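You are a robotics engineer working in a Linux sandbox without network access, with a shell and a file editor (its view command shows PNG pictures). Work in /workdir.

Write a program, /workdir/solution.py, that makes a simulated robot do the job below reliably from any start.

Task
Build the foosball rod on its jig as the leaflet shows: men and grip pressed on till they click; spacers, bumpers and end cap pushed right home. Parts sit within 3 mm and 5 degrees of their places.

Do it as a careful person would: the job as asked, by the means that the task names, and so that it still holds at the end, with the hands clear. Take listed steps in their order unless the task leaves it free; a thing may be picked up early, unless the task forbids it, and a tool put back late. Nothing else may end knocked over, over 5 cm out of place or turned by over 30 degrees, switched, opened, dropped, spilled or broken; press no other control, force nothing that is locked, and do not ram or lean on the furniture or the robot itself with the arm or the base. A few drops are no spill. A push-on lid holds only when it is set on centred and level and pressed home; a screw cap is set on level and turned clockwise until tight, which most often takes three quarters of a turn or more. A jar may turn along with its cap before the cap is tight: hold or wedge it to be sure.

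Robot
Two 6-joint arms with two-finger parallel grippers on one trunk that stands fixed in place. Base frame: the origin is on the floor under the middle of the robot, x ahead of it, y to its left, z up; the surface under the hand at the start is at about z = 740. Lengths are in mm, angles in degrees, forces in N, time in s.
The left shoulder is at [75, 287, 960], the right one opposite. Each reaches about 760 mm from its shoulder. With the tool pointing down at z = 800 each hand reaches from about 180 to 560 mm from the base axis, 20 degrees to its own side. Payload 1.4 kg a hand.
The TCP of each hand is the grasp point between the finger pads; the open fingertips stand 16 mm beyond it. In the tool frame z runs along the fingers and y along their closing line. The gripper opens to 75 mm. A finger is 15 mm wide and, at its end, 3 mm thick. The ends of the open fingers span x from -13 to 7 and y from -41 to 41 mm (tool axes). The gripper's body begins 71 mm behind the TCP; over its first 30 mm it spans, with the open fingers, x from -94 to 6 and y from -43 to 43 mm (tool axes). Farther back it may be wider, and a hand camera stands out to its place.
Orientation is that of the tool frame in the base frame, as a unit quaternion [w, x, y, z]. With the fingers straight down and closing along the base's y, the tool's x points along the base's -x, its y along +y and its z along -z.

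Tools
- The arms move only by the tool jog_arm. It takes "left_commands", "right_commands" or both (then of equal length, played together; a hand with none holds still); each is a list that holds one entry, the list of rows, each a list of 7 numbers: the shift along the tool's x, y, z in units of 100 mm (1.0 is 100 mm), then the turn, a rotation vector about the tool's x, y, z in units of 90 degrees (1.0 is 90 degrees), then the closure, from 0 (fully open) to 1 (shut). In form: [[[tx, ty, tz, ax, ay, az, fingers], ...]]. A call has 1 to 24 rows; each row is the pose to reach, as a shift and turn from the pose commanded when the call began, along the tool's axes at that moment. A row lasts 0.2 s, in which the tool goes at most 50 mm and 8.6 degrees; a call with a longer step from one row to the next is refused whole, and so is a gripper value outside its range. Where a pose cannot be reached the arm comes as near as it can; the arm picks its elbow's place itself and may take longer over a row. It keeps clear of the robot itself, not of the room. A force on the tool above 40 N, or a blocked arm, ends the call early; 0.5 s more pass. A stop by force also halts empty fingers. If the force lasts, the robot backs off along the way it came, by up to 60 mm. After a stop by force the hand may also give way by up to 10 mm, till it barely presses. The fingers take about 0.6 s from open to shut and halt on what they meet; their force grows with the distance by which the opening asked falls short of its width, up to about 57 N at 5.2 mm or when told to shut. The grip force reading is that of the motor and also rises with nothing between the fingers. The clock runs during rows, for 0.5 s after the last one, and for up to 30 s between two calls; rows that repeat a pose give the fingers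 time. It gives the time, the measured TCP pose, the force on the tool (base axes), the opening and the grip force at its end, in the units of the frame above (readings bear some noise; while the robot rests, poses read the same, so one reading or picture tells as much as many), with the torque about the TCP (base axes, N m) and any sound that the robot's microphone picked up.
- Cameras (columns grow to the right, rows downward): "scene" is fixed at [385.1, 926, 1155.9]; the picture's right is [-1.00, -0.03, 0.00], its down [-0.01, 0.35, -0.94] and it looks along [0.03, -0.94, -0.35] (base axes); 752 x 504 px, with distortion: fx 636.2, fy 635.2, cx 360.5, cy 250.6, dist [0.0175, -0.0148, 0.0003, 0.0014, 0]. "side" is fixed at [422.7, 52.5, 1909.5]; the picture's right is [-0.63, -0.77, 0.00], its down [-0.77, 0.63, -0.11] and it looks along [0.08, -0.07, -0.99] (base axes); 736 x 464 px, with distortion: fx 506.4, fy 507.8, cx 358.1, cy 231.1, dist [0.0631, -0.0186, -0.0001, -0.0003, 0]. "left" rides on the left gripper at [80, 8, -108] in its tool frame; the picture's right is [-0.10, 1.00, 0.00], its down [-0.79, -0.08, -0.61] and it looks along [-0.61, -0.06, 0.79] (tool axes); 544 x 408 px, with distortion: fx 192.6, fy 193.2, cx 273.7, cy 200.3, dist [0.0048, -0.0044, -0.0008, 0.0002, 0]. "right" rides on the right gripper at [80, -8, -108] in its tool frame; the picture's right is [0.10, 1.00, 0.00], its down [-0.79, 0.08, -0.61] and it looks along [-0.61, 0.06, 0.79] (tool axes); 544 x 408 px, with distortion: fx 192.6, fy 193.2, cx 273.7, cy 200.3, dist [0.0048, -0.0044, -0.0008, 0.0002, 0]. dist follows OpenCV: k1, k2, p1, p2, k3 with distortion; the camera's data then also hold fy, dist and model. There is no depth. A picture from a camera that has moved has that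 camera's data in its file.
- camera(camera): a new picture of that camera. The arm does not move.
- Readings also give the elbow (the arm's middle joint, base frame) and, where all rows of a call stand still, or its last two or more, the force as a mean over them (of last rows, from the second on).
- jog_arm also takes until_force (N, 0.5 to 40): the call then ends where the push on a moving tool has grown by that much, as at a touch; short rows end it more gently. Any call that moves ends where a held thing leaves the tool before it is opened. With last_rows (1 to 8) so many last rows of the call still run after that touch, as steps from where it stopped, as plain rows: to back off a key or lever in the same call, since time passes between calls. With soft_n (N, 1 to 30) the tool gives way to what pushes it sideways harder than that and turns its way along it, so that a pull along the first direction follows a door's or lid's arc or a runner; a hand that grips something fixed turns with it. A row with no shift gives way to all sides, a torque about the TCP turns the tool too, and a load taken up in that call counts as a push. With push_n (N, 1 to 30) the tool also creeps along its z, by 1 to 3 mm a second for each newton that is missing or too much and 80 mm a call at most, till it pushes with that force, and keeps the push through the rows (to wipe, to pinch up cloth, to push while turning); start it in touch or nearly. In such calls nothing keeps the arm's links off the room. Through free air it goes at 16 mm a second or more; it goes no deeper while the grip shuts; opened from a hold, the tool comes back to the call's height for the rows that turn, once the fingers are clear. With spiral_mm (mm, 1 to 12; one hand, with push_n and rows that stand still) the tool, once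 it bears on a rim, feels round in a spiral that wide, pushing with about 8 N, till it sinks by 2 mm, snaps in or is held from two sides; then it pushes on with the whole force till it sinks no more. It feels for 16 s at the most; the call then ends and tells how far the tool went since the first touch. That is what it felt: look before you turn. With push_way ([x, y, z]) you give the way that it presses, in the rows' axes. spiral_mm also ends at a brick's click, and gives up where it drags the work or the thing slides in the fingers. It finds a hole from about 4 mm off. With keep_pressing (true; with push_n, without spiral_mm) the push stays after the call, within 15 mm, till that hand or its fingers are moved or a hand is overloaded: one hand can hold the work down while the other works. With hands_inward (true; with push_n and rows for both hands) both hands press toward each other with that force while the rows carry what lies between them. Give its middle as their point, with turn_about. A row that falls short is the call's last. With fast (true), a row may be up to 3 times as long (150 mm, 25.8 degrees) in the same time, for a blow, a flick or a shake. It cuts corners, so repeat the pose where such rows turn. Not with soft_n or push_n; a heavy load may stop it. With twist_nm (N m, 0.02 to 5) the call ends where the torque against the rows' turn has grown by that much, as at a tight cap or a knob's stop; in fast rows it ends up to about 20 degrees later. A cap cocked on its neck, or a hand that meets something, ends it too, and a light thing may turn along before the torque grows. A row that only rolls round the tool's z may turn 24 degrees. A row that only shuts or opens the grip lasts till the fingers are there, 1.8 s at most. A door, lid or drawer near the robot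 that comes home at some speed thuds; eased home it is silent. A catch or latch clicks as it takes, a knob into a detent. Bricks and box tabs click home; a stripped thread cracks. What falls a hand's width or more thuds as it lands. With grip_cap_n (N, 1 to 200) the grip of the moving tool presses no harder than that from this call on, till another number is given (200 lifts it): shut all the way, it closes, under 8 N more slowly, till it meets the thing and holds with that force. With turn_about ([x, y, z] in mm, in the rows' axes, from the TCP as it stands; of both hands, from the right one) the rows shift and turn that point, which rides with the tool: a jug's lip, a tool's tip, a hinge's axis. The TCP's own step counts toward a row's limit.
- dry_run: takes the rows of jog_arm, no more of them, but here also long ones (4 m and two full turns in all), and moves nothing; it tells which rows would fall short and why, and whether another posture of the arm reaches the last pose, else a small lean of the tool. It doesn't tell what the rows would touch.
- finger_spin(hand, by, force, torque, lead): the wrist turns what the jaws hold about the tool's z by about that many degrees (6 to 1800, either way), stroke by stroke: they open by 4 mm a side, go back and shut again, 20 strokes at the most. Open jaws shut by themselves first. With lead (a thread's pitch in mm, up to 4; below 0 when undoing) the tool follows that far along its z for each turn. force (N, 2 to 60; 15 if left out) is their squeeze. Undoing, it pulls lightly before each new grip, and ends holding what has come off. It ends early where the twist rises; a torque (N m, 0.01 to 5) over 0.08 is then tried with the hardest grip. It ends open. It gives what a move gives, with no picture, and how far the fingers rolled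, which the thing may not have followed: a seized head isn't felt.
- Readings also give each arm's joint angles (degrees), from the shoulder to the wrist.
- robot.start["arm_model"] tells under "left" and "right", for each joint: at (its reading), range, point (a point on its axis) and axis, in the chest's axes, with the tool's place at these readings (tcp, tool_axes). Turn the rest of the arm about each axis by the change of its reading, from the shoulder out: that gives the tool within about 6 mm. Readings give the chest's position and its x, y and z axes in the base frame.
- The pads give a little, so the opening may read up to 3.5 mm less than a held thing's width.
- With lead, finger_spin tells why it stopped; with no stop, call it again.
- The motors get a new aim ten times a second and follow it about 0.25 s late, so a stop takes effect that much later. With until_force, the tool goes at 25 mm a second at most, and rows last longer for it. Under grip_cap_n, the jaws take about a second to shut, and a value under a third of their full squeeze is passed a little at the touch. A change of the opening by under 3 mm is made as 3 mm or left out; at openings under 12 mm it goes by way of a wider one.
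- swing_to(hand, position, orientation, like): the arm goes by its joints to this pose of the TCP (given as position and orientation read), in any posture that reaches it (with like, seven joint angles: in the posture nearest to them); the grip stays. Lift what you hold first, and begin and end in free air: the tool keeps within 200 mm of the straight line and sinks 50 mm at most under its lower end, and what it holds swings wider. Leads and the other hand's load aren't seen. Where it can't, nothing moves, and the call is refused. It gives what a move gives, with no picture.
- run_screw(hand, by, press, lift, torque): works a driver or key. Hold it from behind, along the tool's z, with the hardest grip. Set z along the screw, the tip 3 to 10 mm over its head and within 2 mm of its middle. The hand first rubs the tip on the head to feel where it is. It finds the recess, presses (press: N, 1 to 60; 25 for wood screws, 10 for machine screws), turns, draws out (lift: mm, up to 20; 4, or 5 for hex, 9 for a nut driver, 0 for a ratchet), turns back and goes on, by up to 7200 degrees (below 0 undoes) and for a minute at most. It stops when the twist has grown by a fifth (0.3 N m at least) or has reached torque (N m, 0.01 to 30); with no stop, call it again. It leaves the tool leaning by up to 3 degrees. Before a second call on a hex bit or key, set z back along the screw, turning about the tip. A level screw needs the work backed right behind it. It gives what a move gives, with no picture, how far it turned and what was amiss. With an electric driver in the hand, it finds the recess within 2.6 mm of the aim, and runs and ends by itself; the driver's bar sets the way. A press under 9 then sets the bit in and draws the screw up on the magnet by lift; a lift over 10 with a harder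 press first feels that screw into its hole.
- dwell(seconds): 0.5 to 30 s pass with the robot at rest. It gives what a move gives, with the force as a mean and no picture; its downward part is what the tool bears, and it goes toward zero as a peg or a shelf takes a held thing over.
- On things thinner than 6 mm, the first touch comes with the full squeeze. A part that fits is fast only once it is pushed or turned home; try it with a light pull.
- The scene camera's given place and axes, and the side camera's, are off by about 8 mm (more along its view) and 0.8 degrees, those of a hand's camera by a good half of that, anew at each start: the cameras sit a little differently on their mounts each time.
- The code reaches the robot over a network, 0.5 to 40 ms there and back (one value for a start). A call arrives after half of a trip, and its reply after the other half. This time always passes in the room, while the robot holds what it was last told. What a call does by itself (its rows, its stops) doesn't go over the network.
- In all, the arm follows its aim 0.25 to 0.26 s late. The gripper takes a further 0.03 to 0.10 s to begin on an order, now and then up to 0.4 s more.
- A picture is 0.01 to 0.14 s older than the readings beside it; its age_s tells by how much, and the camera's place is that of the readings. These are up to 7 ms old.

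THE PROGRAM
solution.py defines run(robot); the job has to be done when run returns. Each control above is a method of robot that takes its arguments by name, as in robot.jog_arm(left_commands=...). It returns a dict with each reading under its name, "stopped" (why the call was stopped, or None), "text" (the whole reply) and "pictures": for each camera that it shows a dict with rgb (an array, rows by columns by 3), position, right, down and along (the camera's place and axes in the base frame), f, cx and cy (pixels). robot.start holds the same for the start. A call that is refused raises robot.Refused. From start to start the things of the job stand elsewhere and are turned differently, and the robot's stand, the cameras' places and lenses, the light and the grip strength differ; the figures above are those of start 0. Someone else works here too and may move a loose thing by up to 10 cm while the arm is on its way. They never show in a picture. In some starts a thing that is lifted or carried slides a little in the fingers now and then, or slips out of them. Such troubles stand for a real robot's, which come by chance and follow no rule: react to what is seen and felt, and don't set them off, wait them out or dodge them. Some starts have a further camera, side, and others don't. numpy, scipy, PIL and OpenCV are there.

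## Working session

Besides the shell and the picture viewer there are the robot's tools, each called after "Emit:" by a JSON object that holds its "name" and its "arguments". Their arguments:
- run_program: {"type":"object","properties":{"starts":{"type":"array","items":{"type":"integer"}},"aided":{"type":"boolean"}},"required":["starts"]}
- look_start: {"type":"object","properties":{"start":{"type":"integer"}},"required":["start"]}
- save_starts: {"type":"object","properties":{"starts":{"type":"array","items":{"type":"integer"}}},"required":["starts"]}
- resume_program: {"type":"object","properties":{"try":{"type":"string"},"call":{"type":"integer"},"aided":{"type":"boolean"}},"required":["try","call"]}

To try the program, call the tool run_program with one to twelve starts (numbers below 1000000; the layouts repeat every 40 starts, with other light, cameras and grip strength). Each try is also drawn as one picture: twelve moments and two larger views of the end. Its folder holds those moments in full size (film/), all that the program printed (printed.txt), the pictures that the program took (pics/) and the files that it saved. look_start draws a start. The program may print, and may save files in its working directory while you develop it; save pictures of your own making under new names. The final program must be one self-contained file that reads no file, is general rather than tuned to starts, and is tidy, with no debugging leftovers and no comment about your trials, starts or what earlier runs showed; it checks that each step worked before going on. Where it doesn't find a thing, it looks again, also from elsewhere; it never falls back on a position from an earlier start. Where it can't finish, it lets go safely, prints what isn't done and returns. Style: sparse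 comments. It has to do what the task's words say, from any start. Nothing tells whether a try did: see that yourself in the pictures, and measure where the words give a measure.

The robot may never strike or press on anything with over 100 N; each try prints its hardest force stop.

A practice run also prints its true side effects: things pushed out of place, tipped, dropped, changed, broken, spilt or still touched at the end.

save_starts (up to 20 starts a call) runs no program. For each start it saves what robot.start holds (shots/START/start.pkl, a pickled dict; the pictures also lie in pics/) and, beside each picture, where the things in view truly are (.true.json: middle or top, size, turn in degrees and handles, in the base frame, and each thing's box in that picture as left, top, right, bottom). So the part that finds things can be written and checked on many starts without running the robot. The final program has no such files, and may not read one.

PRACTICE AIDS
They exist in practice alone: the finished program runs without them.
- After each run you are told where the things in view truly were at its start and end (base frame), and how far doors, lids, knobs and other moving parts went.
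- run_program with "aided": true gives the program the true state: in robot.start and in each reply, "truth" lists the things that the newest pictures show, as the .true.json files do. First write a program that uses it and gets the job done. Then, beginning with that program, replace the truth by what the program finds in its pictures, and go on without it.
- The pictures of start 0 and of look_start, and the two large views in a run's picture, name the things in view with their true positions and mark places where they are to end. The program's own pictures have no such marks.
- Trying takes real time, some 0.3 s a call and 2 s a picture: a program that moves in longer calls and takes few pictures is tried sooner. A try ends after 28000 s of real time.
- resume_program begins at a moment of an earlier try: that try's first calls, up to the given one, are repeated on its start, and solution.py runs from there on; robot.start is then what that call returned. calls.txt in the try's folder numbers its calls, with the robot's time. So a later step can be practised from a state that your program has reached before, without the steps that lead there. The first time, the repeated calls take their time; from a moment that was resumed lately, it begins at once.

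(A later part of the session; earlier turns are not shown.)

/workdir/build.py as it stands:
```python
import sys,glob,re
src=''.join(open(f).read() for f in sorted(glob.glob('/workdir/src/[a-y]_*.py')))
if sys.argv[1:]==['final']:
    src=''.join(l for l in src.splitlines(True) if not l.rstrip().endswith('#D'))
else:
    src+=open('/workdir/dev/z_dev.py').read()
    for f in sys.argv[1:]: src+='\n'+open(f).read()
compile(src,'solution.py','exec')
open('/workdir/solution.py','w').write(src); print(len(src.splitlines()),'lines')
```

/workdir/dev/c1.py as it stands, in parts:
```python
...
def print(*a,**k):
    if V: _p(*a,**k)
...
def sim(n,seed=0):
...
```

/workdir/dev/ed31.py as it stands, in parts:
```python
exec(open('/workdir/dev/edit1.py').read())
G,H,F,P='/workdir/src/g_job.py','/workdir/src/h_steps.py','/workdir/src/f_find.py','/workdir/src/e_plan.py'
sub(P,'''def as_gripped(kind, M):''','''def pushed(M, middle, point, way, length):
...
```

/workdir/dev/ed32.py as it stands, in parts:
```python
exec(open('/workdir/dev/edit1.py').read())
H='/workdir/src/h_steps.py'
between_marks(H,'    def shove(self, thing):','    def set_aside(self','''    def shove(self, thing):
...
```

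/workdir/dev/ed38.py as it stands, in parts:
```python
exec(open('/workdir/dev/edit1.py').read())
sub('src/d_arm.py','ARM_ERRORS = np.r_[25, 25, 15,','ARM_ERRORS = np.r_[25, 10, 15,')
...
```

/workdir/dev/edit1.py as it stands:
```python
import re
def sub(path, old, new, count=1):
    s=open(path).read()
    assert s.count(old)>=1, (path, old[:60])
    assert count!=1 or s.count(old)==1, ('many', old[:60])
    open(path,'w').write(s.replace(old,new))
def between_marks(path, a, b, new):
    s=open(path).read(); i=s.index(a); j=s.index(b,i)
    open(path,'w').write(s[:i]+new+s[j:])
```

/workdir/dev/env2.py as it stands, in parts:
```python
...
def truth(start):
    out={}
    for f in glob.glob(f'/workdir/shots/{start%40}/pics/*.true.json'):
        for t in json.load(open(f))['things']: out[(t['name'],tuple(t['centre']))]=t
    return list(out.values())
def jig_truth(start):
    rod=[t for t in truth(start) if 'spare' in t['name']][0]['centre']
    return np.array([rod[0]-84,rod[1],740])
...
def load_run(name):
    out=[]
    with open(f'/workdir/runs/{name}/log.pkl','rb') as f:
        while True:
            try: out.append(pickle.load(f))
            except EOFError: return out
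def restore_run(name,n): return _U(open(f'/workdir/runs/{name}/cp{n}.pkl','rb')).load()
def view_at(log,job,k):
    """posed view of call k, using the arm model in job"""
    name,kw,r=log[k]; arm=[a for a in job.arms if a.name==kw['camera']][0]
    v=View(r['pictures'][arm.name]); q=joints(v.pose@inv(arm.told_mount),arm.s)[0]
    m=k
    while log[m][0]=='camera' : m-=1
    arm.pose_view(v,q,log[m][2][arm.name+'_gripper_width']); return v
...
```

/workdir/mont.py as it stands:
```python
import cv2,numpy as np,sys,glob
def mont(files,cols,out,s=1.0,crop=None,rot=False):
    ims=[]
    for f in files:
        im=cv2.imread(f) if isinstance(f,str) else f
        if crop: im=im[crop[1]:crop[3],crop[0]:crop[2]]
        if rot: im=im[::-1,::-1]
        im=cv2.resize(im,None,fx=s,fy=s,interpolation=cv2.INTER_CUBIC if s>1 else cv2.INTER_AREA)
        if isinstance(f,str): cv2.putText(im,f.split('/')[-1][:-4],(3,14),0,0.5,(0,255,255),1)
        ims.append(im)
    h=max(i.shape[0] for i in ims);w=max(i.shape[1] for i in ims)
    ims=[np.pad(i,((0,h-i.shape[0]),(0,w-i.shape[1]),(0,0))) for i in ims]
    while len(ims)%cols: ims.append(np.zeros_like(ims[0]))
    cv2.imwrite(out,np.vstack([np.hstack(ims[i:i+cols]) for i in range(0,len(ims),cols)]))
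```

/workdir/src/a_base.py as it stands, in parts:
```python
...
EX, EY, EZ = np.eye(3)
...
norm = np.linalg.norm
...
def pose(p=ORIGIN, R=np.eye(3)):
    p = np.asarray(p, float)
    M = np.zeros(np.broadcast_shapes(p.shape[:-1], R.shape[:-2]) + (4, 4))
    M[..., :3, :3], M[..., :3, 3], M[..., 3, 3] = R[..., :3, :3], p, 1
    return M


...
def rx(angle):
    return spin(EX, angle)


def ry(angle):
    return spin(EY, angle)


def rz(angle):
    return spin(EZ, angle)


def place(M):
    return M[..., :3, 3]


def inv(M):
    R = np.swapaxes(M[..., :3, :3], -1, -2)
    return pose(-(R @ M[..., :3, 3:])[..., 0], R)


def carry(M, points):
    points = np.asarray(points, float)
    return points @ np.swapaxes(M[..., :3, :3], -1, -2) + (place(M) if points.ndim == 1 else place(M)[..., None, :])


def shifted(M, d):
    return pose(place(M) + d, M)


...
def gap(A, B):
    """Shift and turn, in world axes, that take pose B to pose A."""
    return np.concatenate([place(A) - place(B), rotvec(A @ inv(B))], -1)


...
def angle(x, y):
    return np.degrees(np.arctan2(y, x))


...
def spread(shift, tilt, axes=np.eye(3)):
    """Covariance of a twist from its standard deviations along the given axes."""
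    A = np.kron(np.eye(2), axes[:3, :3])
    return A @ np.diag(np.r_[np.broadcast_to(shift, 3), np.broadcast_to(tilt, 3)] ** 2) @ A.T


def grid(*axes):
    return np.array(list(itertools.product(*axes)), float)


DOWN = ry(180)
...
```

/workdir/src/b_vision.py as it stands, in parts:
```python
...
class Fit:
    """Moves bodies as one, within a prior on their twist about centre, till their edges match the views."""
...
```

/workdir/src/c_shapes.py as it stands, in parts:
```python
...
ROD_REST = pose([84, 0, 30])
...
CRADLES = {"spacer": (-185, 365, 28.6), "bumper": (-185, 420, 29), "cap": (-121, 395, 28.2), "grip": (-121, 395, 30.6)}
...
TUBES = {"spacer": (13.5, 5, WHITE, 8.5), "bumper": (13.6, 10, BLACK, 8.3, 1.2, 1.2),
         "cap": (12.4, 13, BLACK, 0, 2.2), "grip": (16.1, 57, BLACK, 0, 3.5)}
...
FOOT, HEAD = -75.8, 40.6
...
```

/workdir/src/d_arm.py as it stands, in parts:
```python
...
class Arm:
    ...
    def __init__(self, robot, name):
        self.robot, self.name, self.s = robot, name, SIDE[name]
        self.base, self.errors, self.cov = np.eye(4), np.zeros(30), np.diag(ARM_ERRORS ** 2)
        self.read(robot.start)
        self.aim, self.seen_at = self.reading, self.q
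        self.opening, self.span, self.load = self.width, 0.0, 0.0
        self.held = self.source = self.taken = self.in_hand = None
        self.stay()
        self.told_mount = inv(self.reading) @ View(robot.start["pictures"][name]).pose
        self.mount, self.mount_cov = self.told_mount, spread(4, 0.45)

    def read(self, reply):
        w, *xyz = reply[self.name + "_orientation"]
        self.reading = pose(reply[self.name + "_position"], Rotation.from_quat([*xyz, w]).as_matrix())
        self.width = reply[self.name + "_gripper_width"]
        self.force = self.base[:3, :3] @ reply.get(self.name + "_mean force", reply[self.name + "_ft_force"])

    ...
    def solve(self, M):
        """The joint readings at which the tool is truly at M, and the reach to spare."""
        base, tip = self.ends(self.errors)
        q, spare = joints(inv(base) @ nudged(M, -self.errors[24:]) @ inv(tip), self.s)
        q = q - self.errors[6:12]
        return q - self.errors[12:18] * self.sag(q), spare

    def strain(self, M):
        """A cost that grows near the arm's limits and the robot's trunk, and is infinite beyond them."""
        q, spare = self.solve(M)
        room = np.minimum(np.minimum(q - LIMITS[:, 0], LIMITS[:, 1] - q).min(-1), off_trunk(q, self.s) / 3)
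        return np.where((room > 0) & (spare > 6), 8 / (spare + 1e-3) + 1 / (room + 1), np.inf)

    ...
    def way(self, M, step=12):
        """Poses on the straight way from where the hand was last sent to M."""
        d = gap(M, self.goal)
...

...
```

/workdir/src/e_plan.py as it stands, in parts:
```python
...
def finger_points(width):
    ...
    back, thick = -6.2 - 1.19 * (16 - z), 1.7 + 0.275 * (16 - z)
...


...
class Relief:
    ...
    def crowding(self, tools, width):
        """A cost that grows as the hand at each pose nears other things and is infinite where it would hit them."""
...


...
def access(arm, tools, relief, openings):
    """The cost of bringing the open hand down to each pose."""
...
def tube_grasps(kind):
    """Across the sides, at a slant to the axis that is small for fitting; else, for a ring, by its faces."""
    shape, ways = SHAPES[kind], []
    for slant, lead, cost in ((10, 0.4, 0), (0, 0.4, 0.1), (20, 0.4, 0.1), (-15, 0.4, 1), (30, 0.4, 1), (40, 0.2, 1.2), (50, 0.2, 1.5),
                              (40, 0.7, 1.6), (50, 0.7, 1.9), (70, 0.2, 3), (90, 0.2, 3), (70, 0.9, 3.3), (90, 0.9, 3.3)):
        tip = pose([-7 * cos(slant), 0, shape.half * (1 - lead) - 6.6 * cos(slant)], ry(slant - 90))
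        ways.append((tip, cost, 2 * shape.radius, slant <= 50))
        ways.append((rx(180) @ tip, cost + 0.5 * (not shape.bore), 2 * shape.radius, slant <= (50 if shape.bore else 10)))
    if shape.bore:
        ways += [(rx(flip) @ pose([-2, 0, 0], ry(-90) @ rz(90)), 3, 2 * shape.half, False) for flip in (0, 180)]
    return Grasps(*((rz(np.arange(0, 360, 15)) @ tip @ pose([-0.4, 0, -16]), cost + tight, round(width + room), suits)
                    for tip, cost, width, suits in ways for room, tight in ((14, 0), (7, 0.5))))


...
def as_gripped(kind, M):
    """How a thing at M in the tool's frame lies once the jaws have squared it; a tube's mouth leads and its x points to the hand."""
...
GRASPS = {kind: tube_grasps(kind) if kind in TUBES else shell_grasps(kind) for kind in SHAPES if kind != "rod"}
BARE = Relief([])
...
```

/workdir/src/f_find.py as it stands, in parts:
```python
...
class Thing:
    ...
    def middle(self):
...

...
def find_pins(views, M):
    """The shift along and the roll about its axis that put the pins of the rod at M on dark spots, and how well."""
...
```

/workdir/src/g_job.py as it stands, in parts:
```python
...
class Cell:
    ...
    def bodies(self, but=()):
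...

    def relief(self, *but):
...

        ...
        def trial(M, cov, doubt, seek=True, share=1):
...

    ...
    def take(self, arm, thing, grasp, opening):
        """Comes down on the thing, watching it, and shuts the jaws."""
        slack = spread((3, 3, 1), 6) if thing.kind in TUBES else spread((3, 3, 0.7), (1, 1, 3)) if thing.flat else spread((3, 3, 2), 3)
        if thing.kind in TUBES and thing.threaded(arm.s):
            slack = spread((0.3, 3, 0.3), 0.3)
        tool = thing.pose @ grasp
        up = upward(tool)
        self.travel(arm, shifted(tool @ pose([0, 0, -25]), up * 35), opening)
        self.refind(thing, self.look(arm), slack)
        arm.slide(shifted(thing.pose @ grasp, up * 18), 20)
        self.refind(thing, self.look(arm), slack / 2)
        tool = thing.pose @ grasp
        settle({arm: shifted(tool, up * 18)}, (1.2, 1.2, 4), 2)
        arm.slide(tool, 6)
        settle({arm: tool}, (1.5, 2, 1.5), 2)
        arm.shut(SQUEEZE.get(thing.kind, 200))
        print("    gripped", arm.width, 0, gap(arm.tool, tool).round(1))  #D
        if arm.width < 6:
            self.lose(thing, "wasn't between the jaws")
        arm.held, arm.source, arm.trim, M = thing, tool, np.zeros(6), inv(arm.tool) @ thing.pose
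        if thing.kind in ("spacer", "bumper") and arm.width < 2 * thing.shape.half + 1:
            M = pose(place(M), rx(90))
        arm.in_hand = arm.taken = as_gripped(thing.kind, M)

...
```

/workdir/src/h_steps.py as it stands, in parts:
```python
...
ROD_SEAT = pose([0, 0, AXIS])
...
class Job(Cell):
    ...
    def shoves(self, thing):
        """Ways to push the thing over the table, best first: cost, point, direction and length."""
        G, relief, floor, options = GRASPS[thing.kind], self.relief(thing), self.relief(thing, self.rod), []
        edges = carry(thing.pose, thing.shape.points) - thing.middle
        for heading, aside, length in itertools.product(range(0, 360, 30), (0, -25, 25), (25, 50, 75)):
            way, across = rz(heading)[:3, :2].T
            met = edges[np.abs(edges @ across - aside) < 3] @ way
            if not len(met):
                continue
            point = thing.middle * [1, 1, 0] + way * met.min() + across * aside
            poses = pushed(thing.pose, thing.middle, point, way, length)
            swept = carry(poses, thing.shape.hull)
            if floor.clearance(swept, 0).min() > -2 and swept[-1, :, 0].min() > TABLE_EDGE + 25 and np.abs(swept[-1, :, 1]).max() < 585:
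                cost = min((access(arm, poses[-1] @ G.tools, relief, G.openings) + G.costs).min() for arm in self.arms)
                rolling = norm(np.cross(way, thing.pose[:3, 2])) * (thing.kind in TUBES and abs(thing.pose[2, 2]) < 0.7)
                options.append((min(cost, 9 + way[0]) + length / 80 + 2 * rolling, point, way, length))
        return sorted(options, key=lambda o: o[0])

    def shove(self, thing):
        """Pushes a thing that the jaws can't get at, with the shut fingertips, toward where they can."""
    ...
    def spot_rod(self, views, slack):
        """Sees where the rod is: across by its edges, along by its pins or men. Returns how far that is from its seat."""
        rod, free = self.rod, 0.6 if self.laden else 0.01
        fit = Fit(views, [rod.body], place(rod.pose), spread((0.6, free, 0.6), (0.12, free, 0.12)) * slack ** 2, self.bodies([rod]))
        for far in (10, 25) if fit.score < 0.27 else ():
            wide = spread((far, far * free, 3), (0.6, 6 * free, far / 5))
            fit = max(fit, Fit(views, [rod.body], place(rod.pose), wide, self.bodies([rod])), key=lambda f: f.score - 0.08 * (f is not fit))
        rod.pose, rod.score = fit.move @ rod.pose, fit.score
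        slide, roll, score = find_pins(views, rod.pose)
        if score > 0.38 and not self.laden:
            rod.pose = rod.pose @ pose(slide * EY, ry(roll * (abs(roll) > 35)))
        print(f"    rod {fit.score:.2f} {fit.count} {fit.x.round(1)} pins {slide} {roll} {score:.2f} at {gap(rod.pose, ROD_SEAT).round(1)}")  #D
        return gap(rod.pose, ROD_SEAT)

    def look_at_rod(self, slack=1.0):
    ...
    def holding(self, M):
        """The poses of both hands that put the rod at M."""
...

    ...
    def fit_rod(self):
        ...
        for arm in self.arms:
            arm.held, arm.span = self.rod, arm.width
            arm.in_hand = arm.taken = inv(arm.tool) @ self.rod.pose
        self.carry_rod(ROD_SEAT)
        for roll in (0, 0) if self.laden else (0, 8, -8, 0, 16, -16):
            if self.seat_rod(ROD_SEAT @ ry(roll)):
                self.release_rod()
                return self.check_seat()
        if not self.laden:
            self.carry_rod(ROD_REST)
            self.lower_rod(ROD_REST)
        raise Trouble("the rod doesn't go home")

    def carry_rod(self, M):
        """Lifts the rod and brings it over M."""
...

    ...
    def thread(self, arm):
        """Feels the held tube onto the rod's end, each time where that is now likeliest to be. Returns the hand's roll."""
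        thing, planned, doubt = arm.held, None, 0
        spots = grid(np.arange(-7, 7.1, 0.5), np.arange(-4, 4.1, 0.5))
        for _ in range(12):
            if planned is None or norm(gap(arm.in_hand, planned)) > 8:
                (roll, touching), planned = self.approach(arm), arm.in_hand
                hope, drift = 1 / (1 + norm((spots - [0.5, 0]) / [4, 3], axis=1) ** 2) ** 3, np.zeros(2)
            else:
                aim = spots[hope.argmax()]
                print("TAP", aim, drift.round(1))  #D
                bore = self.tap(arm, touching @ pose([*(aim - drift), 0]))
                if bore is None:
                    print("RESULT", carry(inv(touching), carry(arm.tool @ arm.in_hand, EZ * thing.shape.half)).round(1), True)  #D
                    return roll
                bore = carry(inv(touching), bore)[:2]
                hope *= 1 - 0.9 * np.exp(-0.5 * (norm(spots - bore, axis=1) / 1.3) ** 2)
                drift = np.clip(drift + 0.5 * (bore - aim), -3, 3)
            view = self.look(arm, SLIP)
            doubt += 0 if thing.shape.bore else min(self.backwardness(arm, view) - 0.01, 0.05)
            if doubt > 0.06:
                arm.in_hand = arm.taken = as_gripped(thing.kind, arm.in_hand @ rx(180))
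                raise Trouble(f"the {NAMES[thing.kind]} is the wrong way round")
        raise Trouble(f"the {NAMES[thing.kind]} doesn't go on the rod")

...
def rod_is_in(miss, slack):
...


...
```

```bash
cd /workdir; cat > /tmp/e37.py <<'E'
exec(open('/workdir/dev/edit1.py').read())
H='/workdir/src/h_steps.py'; P='/workdir/src/e_plan.py'; G='/workdir/src/g_job.py'; D='/workdir/src/d_arm.py'
s=open(H).read()
a=s.index('        rod, free = self.rod, 0.6 if self.laden else 0.01\n'); b=s.index('        return gap(rod.pose, ROD_SEAT)\n')
s=s[:a]+'''        rod, free, trials = self.rod, 0.6 if self.laden else 0.01, []
        near = spread((0.6, free, 0.6), (0.12, free, 0.12)) * slack ** 2
        for prior in (near, *(spread((far, far * free, 3), (0.6, 6 * free, far / 5)) for far in (10, 25))):
            fit = Fit(views, [rod.body], place(rod.pose), prior, self.bodies([rod]))
            M = fit.move @ rod.pose
            slide, roll, pins = (0, 0, 0) if self.laden else find_pins(views, M)
            if pins > 0.38:
                M = M @ pose(slide * EY, ry(roll * (abs(roll) > 35)))
            # The rod mirrors the wood, which blurs its edges, so its pins have a say too.
            trials.append((fit.score + 0.4 * max(pins - 0.3, 0) - 0.08 * bool(trials), M))
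            print(f"    rod {fit.score:.2f} {fit.count} {fit.x.round(1)} pins {slide} {roll} {pins:.2f} at {gap(M, ROD_SEAT).round(1)}")  #D
            if trials[0][0] > 0.27:
                break
        rod.score, rod.pose = max(trials, key=lambda trial: trial[0])
'''+s[b:]
open(H,'w').write(s)
sub(H,'''        if not self.laden:
            self.carry_rod(ROD_REST)''','''        if not self.laden and all(np.isfinite(arm.strain(M)) for arm, M in self.holding(ROD_REST).items()):
            self.carry_rod(ROD_REST)''')
sub(H,'''                rolling = norm(np.cross(way, thing.pose[:3, 2])) * (thing.kind in TUBES and abs(thing.pose[2, 2]) < 0.7)
                options.append((min(cost, 9 + way[0]) + length / 80 + 2 * rolling, point, way, length))''',
'''                options.append((min(cost, 9 + way[0]) + length / 80 + 2 * rolling, point, way, length))''')
sub(H,'''            if not len(met):
                continue
''','''            rolling = norm(np.cross(way, thing.pose[:3, 2])) * (thing.kind in TUBES and abs(thing.pose[2, 2]) < 0.7)
            # What rolls is pushed only along its axis or inward, away from the table's edges.
            if not len(met) or rolling > 0.4 and (way[0] < -0.1 or way[1] * np.sign(point_y) > 0.1):
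                continue
'''.replace('point_y','thing.middle[1]'))
sub(H,'''        spots = grid(np.arange(-7, 7.1, 0.5), np.arange(-4, 4.1, 0.5))
        for _ in range(12):''','''        spots, front = grid(np.arange(-9, 9.1, 0.5), np.arange(-6, 6.1, 0.5)), EZ * thing.shape.half
        for _ in range(20):''')
sub(H,'''                hope, drift = 1 / (1 + norm((spots - [0.5, 0]) / [4, 3], axis=1) ** 2) ** 3, np.zeros(2)
''','''                # A sheen makes a tube look farther than it is, so it may also still sit as it was grasped.
                sheen, drift = carry(inv(arm.in_hand) @ arm.grasped, front)[:2], np.zeros(2)
                hope = sum(weight / (1 + norm((spots + shift - [0.5, 0]) / [thing.shape.half / 40 + 4, 3], axis=1) ** 2) ** 2.5
                           for weight, shift in ((1, 0), (0.6, sheen)))
''')
sub(H,'norm(spots - bore, axis=1) / 1.3)','norm(spots - bore, axis=1) / 1.45)')
sub(G,'arm.in_hand = arm.taken = as_gripped(thing.kind, M)','arm.in_hand = arm.taken = arm.grasped = as_gripped(thing.kind, M)')
sub(D,'self.held = self.source = self.taken = self.in_hand = None','self.held = self.source = self.grasped = self.taken = self.in_hand = None')
sub(G,'''            slack = spread((0.3, 3, 0.3), 0.3)
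''','''            slack = spread((0.3, 3, 0.3), 0.3)
        elif thing.kind == "grip" and norm((place(thing.pose) - CRADLES["grip"])[::2]) < 3:
            slack = spread((0.7, 3, 0.5), 1)
''')
sub(P,'''        ways += [(rx(flip) @ pose([-2, 0, 0], ry(-90) @ rz(90)), 3, 2 * shape.half, False) for flip in (0, 180)]''',
'''        ways += [(rx(flip) @ pose([short, 0, 0], ry(-90) @ rz(90)), cost, 2 * shape.half, False)
                 for flip in (0, 180) for short, cost in ((-2, 3), (3, 3.7))]''')
E
python3 /tmp/e37.py && python3 build.py && OMP_NUM_THREADS=1 python3 dev/c1.py -v 0 12 | grep -v "^plain\|^striped\|^rod grasp" | cut -c1-200; grep -n "def held_shape" -B2 -A8 src/g_job.py | head -5
```

```text
2322 lines
restage striped at [  -6. -410.    0.] right grasp 4 cost 0.8
    stage at [-135. -220.    0.] [0. 0. 0.] 0.5224419115585817
restage striped at [-202. -254.    0.] right grasp 31 cost 1.1
    stage at [-150.    0.    0.] [  0.   0. -45.] 0.8625789880279162
spacer at [-185.  365.   29.] [-0. -1. -0.] left grasp 61 cost 0.8
restage spacer at [-172. -380.   18.] right grasp 1403 cost 4.0
    stage at [-185.  -365.    28.6] [-67. -73. -73.] 0.15776324716070161
spacer at [-185. -365.   29.] [0. 1. 0.] right grasp 119 cost 1.0
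bumper at [-185.  420.   29.] [-0. -1. -0.] left grasp 13 cost 0.8
bumper at [-185. -420.   29.] [0. 1. 0.] right grasp 107 cost 1.0
cap at [-121.  395.   28.] [-0. -1. -0.] left grasp 13 cost 0.8
grip at [-121. -395.   31.] [0. 1. 0.] right grasp 202 cost 2.3
12 545 LOOP the rod 10s spare 50 n=19 stage=3+0 plr pll plr pll pll str~ str str str str str~ stl spl1 spr~ spr1 bul1 bur1 cal1 grr3
46-    # -------- seeing
47-
48:    def held_shape(self, arm):
49-        thing = arm.held
50-        if thing.kind in TUBES and thing.shape.material[0] == BLACK and abs(arm.taken[1, 2]) < 0.7:
```

```bash
cd /workdir; cat > dev/r8.py <<'E'
exec(open('/workdir/dev/env2.py').read())
for name,cp,ks in (('036_start179',313,(310,313)),('036_start182',225,(222,225))):
    log=load_run(name); job=restore_run(name,cp)
    views=[view_at(log,job,k) for k in ks]
    job.rod.pose=shifted(ROD_SEAT,EZ*0.5)
    m=job.spot_rod(views,3); print(name,m.round(1),job.rod.score,rod_is_in(m,2))
E
python3 dev/r8.py; (OMP_NUM_THREADS=1 python3 dev/c1.py 0 $(seq 0 19) > /tmp/p1.txt &  OMP_NUM_THREADS=1 python3 dev/c1.py 0 $(seq 20 39) > /tmp/p2.txt; wait); cat /tmp/p1.txt /tmp/p2.txt | cut -c1-150
```

```text
    rod 0.25 797 [-1.1 -0.  -0.3  0.  -0.  -0. ] pins -1.0 0.0 0.64 at [-1.1 -1.   0.2  0.  -0.  -0. ]
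036_start179 [-1.1 -1.   0.2  0.  -0.  -0. ] 0.389428530347143 True
    rod 0.45 905 [ 4.9 -0.   4.  -0.  -0.   0. ] pins 2.5 -18.0 0.65 at [ 4.9  2.5  4.5 -0.  -0.   0. ]
036_start182 [ 4.9  2.5  4.5 -0.  -0.   0. ] 0.5858331756049918 False
0 595 LOOP the rod 9s spare 70 n=19 stage=3+0 spl1 spr~ spr1 bul1 bur1 cal1 grr3
1 545 LOOP the last check 9s spare 78 n=20 stage=4+0 spl1 spr1 bul1 bur1 cal1 grr2
2 595 LOOP the rod 9s spare 61 n=21 stage=4+0 spl1 spl spr1 bul1 bur~ bur1 cal1 grr3
3 645 LOOP the last check 10s spare 27 n=22 stage=6+0 spl1 spr1 bul1 bur~ bur1 cal1 grr4
4 495 LOOP the rod 8s spare 54 n=17 stage=1+0 spl1 spr1 bul1 bur1 cal1 grr2
5 595 LOOP the last check 7s spare 59 n=18 stage=2+0 spl1 spr1 bul1 bur1 cal1 grr3
6 645 LOOP the rod 10s spare 14 n=21 stage=5+0 spl1 spr1 bul1 bur1 cal1 grr4
7 645 LOOP the last check 10s spare 17 n=20 stage=4+0 spl1 spr1 bul1 bur1 cal1 grr4
8 545 LOOP the last check 11s spare 26 n=20 stage=4+0 spl~ spl1 spr1 bul1 bur1 cal1 grr2
9 645 LOOP the rod 10s spare 29 n=19 stage=3+0 spl1 spr1 bul1 bur2 cal1 grr4
10 645 LOOP the last check 10s spare 13 n=20 stage=4+0 spl1 spr1 bul~ bul1 bur1 cal2 grr3
11 545 LOOP the rod 12s spare 54 n=21 stage=4+0 spl1 spl spr1 bul1 bur1 cal1 grr2
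12 545 LOOP the rod 12s spare 50 n=19 stage=3+0 spl1 spr~ spr1 bul1 bur1 cal1 grr3
13 595 LOOP the rod 11s spare 42 n=19 stage=3+0 spl1 spr1 bul1 bur1 cal1 grr3
14 545 LOOP the rod 10s spare 53 n=17 stage=1+0 spl1 spr1 bul1 bur1 cal1 grr2
15 595 LOOP the rod 12s spare 75 n=21 stage=5+0 spl1 spr1 bul1 bur1 cal1 grr3
16 595 LOOP the rod 9s spare 75 n=17 stage=1+0 spl1 spr1 bul1 bur1 cal1 grr3
17 645 LOOP the rod 11s spare 18 n=21 stage=5+0 spl1 spr1 bul1 bur2 cal1 grr4
18 645 FAIL the plain shells: the plain shell lies where it can't be taken 4s spare 25 n=6 stage=2+0 
19 645 LOOP the rod 10s spare 37 n=21 stage=5+0 spl1 spr1 bul1 bur~ bur1 cal1 grr4
20 595 LOOP the last check 10s spare 31 n=20 stage=4+0 spl1 spr1 bul1 bur1 cal1 grr3
21 595 LOOP the last check 7s spare 20 n=18 stage=2+0 spl1 spr1 bul~ bul1 bur1 cal1 grr3
22 595 LOOP the rod 8s spare 48 n=21 stage=4+0 spl1 spl spr1 bul~ bul1 bur1 cal1 grr3
23 495 LOOP the last check 8s spare 23 n=18 stage=2+0 spl1 spr1 bul1 bur1 cal1 grr2
24 545 LOOP the last check 10s spare 76 n=20 stage=4+0 spl1 spr1 bul1 bur1 cal1 grr2
25 495 LOOP the last check 8s spare 82 n=20 stage=3+0 spl1 spr1 spr bul1 bur1 cal1 grr2
26 495 LOOP the rod 9s spare 53 n=19 stage=3+0 spl1 spr~ spr1 bul1 bur1 cal1 grr2
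27 545 LOOP the rod 12s spare 66 n=21 stage=4+0 spl1 spr1 bul1 bur1 bur cal1 grr2
28 495 LOOP the last check 12s spare 33 n=20 stage=4+0 spl1 spr1 bul1 bur~ bur1 cal1 grr2
29 645 LOOP the last check 10s spare 25 n=20 stage=4+0 spl2 spr1 bul2 bur1 cal2 grr3
30 545 LOOP the last check 11s spare 36 n=18 stage=2+0 spl1 spr1 bul1 bur1 cal1 grr2
31 545 LOOP the rod 11s spare 70 n=21 stage=4+0 spl1 spr1 bul1 bur1 bur cal1 grr3
32 645 LOOP the rod 13s spare 17 n=21 stage=5+0 spl1 spr1 bul1 bur2 cal1 grr4
33 695 LOOP the last check 12s spare 13 n=22 stage=4+1 SHOVE spl1 spr2 bul~ bul1 bur2 cal2 grr4
34 545 LOOP the rod 11s spare 18 n=19 stage=3+0 spl1 spr1 bul1 bur~ bur1 cal1 grr2
35 595 LOOP the rod 10s spare 18 n=19 stage=3+0 spl1 spr1 bul~ bul1 bur1 cal1 grr3
36 595 LOOP the rod 12s spare 23 n=21 stage=5+0 spl1 spr~ spr1 bul1 bur1 cal1 grr3
37 595 LOOP the rod 9s spare 41 n=19 stage=2+0 spl1 spr1 spr bul1 bur1 cal1 grr3
38 595 LOOP the last check 11s spare 38 n=20 stage=4+0 spl1 spr1 bul1 bur1 cal1 grr3
39 545 LOOP the rod 10s spare 17 n=19 stage=2+0 spl1 spr1 bul2 bul bur1 cal1 grr2
```

```bash
cd /workdir; python3 - <<'E'
exec(open('/workdir/dev/env2.py').read())
J=jig_truth(18); print(J)
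for u in truth(18): print('  ',u['name'],np.round(np.array(u['centre'])-J),np.round(u['centre']),u.get('yaw'),u.get('tilt'))
E
ls shots/18/pics; cat src/a_base.py | sed -n 85,162p; ls -d runs/*_start18 runs/*_start58 runs/*_start98 runs/*_start138 2>/dev/null
```

```text
[645. -80. 740.]
   plain man shell [ 46. 319.   8.] [691. 239. 748.] 21.0 2
   plain man shell [-110.  521.    7.] [535. 441. 747.] 50.0 0
   plain man shell [-170.  262.    7.] [475. 182. 747.] -137.0 0
   plain man shell [-151.   89.    7.] [494.   9. 747.] -91.0 0
   plain man shell [110.  22.   7.] [755. -58. 747.] 180.0 0
   spare foosball rod [84.  0. 30.] [729. -80. 770.] 0.0 90
   spacer ring [-185.  365.   29.] [460. 285. 769.] 180.0 90
   rod bumper [-145.  399.   18.] [500. 319. 758.] -1.0 90
   rod end cap [-121.  395.   28.] [524. 315. 768.] -41.0 90
   spacer ring [-185. -365.   29.] [ 460. -445.  769.] 0.0 90
   rod bumper [-182. -388.   21.] [ 463. -468.  761.] -91.0 40
   striped man shell [-161.  -16.    7.] [484. -96. 747.] 103.0 0
   striped man shell [-148.  -91.    7.] [ 497. -171.  747.] -79.0 0
   striped man shell [-183. -177.    7.] [ 462. -257.  747.] -114.0 0
   striped man shell [ -33. -388.    7.] [ 612. -468.  747.] -31.0 0
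   striped man shell [-201. -306.    7.] [ 444. -386.  747.] 156.0 0
000_left.json
000_left.png
000_left.true.json
000_right.json
000_right.png
000_right.true.json
000_scene.json
000_scene.png
000_scene.true.json
000_side.json
000_side.png
000_side.true.json

def nudged(M, x):
    x = np.asarray(x, float)
    return pose(place(M) + x[..., :3], turn(x[..., 3:]) @ M[..., :3, :3])


def unit(v):
    return v / np.maximum(norm(v, axis=-1, keepdims=True), 1e-9)


def angle(x, y):
    return np.degrees(np.arctan2(y, x))


def wrap(a):
    return (a + 180) % 360 - 180


def cos(a):
    return np.cos(np.radians(a))


def sin(a):
    return np.sin(np.radians(a))


def spread(shift, tilt, axes=np.eye(3)):
    """Covariance of a twist from its standard deviations along the given axes."""
    A = np.kron(np.eye(2), axes[:3, :3])
    return A @ np.diag(np.r_[np.broadcast_to(shift, 3), np.broadcast_to(tilt, 3)] ** 2) @ A.T


def grid(*axes):
    return np.array(list(itertools.product(*axes)), float)


DOWN = ry(180)

# ---------------------------------------------------------------- arm kinematics

LIMITS = np.array([[-140, 140], [-80, 112], [20, 170], [-86, 86], [6, 174], [-116, 116]])


def links(q, s):
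    """Frames of the six joints and of the tool, in the base frame; s is 1 for the left arm, -1 for the right."""
    q = np.moveaxis(q, -1, 0)
    steps = (pose([60, 300 * s, 960], rz(-s * q[0])), pose([20, 0, 0], ry(q[1])), pose([0, 0, 264], ry(q[2] - 90)),
             pose([245, 0, 60], ry(q[3])), pose([74, 0, 0], rz(s * (q[4] - 90))), pose([35.3, 0, 0], rx(-s * q[5])),
             pose([131, 0, -44], ry(90)))
    return list(itertools.accumulate(steps, np.matmul))


def joint_axes(frames, s):
    return np.stack([F[..., :3, :3] @ a for F, a in zip(frames, (-s * EZ, EY, EY, EY, s * EZ, -s * EX))], -2)


def off_trunk(q, s):
    """The mm by which the wrist, the gripper and its camera stay clear of the beam that bears the arms."""
    frames = links(q, s)
    centres = [place(frames[3]), place(frames[4]), carry(frames[-1], [-37, 0, -60]), carry(frames[-1], [80, 0, -110])]
    x, _, z = np.moveaxis(np.stack(centres, -2), -1, 0)
    return (np.hypot(np.maximum(x - 169, 0), np.maximum(np.abs(z - 819) - 32, 0)) - [52, 37, 77, 26]).min(-1)


def joints(M, s):
    """Joint angles, elbow up, for a tool pose, and the mm of reach to spare."""
    wx, wy, wz = np.moveaxis(carry(M, [-44, 0, -166.3]) - [60, 300 * s, 960], -1, 0)
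    yaw = angle(wx, wy)
    R = rz(-yaw) @ M
    pitch, swing = angle(R[..., 0, 2], -R[..., 2, 2]), np.degrees(np.arcsin(np.clip(R[..., 1, 2], -1, 1)))
    x, z = np.hypot(wx, wy) - 20 - 74 * cos(pitch), wz + 74 * sin(pitch)
    d, fore = np.hypot(x, z), np.hypot(245, 60)
    bend = np.degrees(np.arccos(np.clip((d * d - 264 ** 2 - fore ** 2) / (2 * 264 * fore), -1, 1)))
    shoulder = angle(z, x) - angle(264 + fore * cos(bend), fore * sin(bend))
    elbow = bend + angle(245, 60)
    R = rz(-swing) @ ry(-pitch) @ R
    return np.stack([-s * yaw, shoulder, elbow, wrap(pitch - shoulder - elbow + 90), 90 + s * swing,
                     -s * angle(R[..., 1, 1], R[..., 2, 1])], -1), 264 + fore - d
runs/026_start18
```

Emit:
{"name": "look_start", "arguments": {"start": 18}}

```text
time: 0.0
left_position: [284.6, 431.3, 996.7]
left_orientation: [0.002, 0.0, 1.0, 0.005]
left_ft_force: [-0.8, 0.5, 0.0]
left_torque: [0.03, -0.04, -0.01]
left_gripper_width: 74.9
left_gripper_force: 0.0
left_joint angles: [-25.8, 5.5, 0.0, 95.0, 79.0, 90.5, -25.8]
left_elbow: [101.0, 320.1, 1223.0]
right_position: [320.6, -229.2, 970.5]
right_orientation: [-0.002, 0.001, 1.0, 0.002]
right_ft_force: [0.7, -0.1, -0.6]
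right_torque: [0.01, -0.02, 0.0]
right_gripper_width: 74.9
right_gripper_force: 0.0
right_joint angles: [12.9, 9.0, 0.0, 97.0, 74.1, 89.7, 13.0]
right_elbow: [119.9, -286.1, 1221.0]
chest position: [0.1, -0.0, 959.9]
chest axes: [[1.0, -0.0004, 0.0], [0.0004, 1.0, 0.0], [0.0, 0.0, 1.0]]
pictures: runs/037_start18/pics/000_scene.png, runs/037_start18/pics/000_right.png, runs/037_start18/pics/000_left.png, runs/037_start18/pics/000_side.png
```

View /workdir/runs/037_start18/pics/000_side.png

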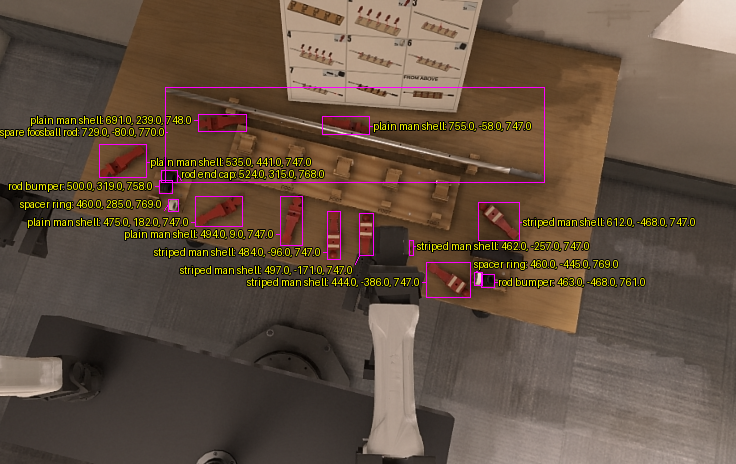

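```bash
cd /workdir; cat > dev/c18.py <<'E'
exec(open('/workdir/dev/c1.py').read())
job=sim(18); t=[t for t in job.things if t.kind=='plain' and t.middle[0]>100][0]
_p(t.pose.round(2), carry(t.pose,[[FOOT,0,0],[HEAD,0,0]]).round())
G=GRASPS['plain']
for arm in job.arms:
    for nm,rel in (('all',job.relief(t)),('norod',job.relief(t,job.rod)),('bare',BARE)):
        c=access(arm,t.pose@G.tools,rel,G.openings); _p(arm.name,nm,np.isfinite(c).sum())
    q,sp=arm.solve(t.pose@G.tools); _p('best spare',sp.max())
    # how far can fingertips reach at the table level, by lean
    for lean in (40,50,55,60,65,70,75,80):
        best=None
        for roll in (0,45,90,135,180,225,270,315):
            for x in range(200,20,-2):
                y=-20 if arm.s<0 else 70
                d=carry(inv(arm.base),[x,y,0])-[60,300*arm.s,0]; yaw=angle(d[0],d[1])
                M=rz(yaw)@ry(-lean)@DOWN@rz(roll)@pose([-0.4,0,-16]); M=shifted(M,[x,y,5-carry(M,finger_points(0))[:,2].min()])
                if np.isfinite(arm.strain(M[None]))[0]:
                    ok=[np.isfinite(r.crowding(M[None],0))[0] for r in (job.relief(t),job.relief(t,job.rod),BARE)]
                    _p(arm.name,lean,roll,x,ok); break
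E
python3 dev/c18.py | grep -v "\[np.False_, np.False_, np.False_\]" | sed 's/np\.//g' | head -90
```

```text
[[ -0.    1.    0.  110. ]
 [ -1.   -0.    0.    4.4]
 [  0.    0.    1.   14. ]
 [  0.    0.    0.    1. ]] [[110.  80.  14.]
 [110. -36.  14.]]
left all 0
left norod 0
left bare 0
best spare -21.139147470736134
left 40 90 34 [False_, False_, True_]
left 40 270 34 [False_, False_, True_]
left 50 0 40 [False_, False_, True_]
left 50 45 48 [False_, False_, True_]
left 50 90 66 [False_, False_, True_]
left 50 270 66 [False_, False_, True_]
left 50 315 48 [False_, False_, True_]
left 55 45 64 [False_, False_, True_]
left 55 90 80 [False_, False_, True_]
left 55 270 80 [False_, False_, True_]
left 55 315 64 [False_, False_, True_]
left 60 90 90 [False_, False_, True_]
left 60 270 90 [False_, False_, True_]
right all 0
right norod 0
right bare 0
best spare 32.93547689804882
right 40 0 44 [False_, False_, True_]
right 40 45 54 [False_, False_, True_]
right 40 90 78 [False_, False_, True_]
right 40 270 78 [False_, False_, True_]
right 40 315 54 [False_, False_, True_]
right 50 0 82 [False_, False_, True_]
right 50 45 90 [False_, False_, True_]
right 50 90 108 [False_, False_, True_]
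right 50 270 108 [False_, False_, True_]
right 50 315 90 [False_, False_, True_]
right 55 45 106 [False_, False_, True_]
right 55 90 120 [False_, False_, True_]
right 55 270 120 [False_, False_, True_]
right 55 315 106 [False_, False_, True_]
right 60 90 130 [False_, False_, True_]
right 60 270 130 [False_, False_, True_]
```

```bash
cd /workdir; python3 build.py && rm -rf src_bak_038 && cp -r src src_bak_038
```

```text
2322 lines
```

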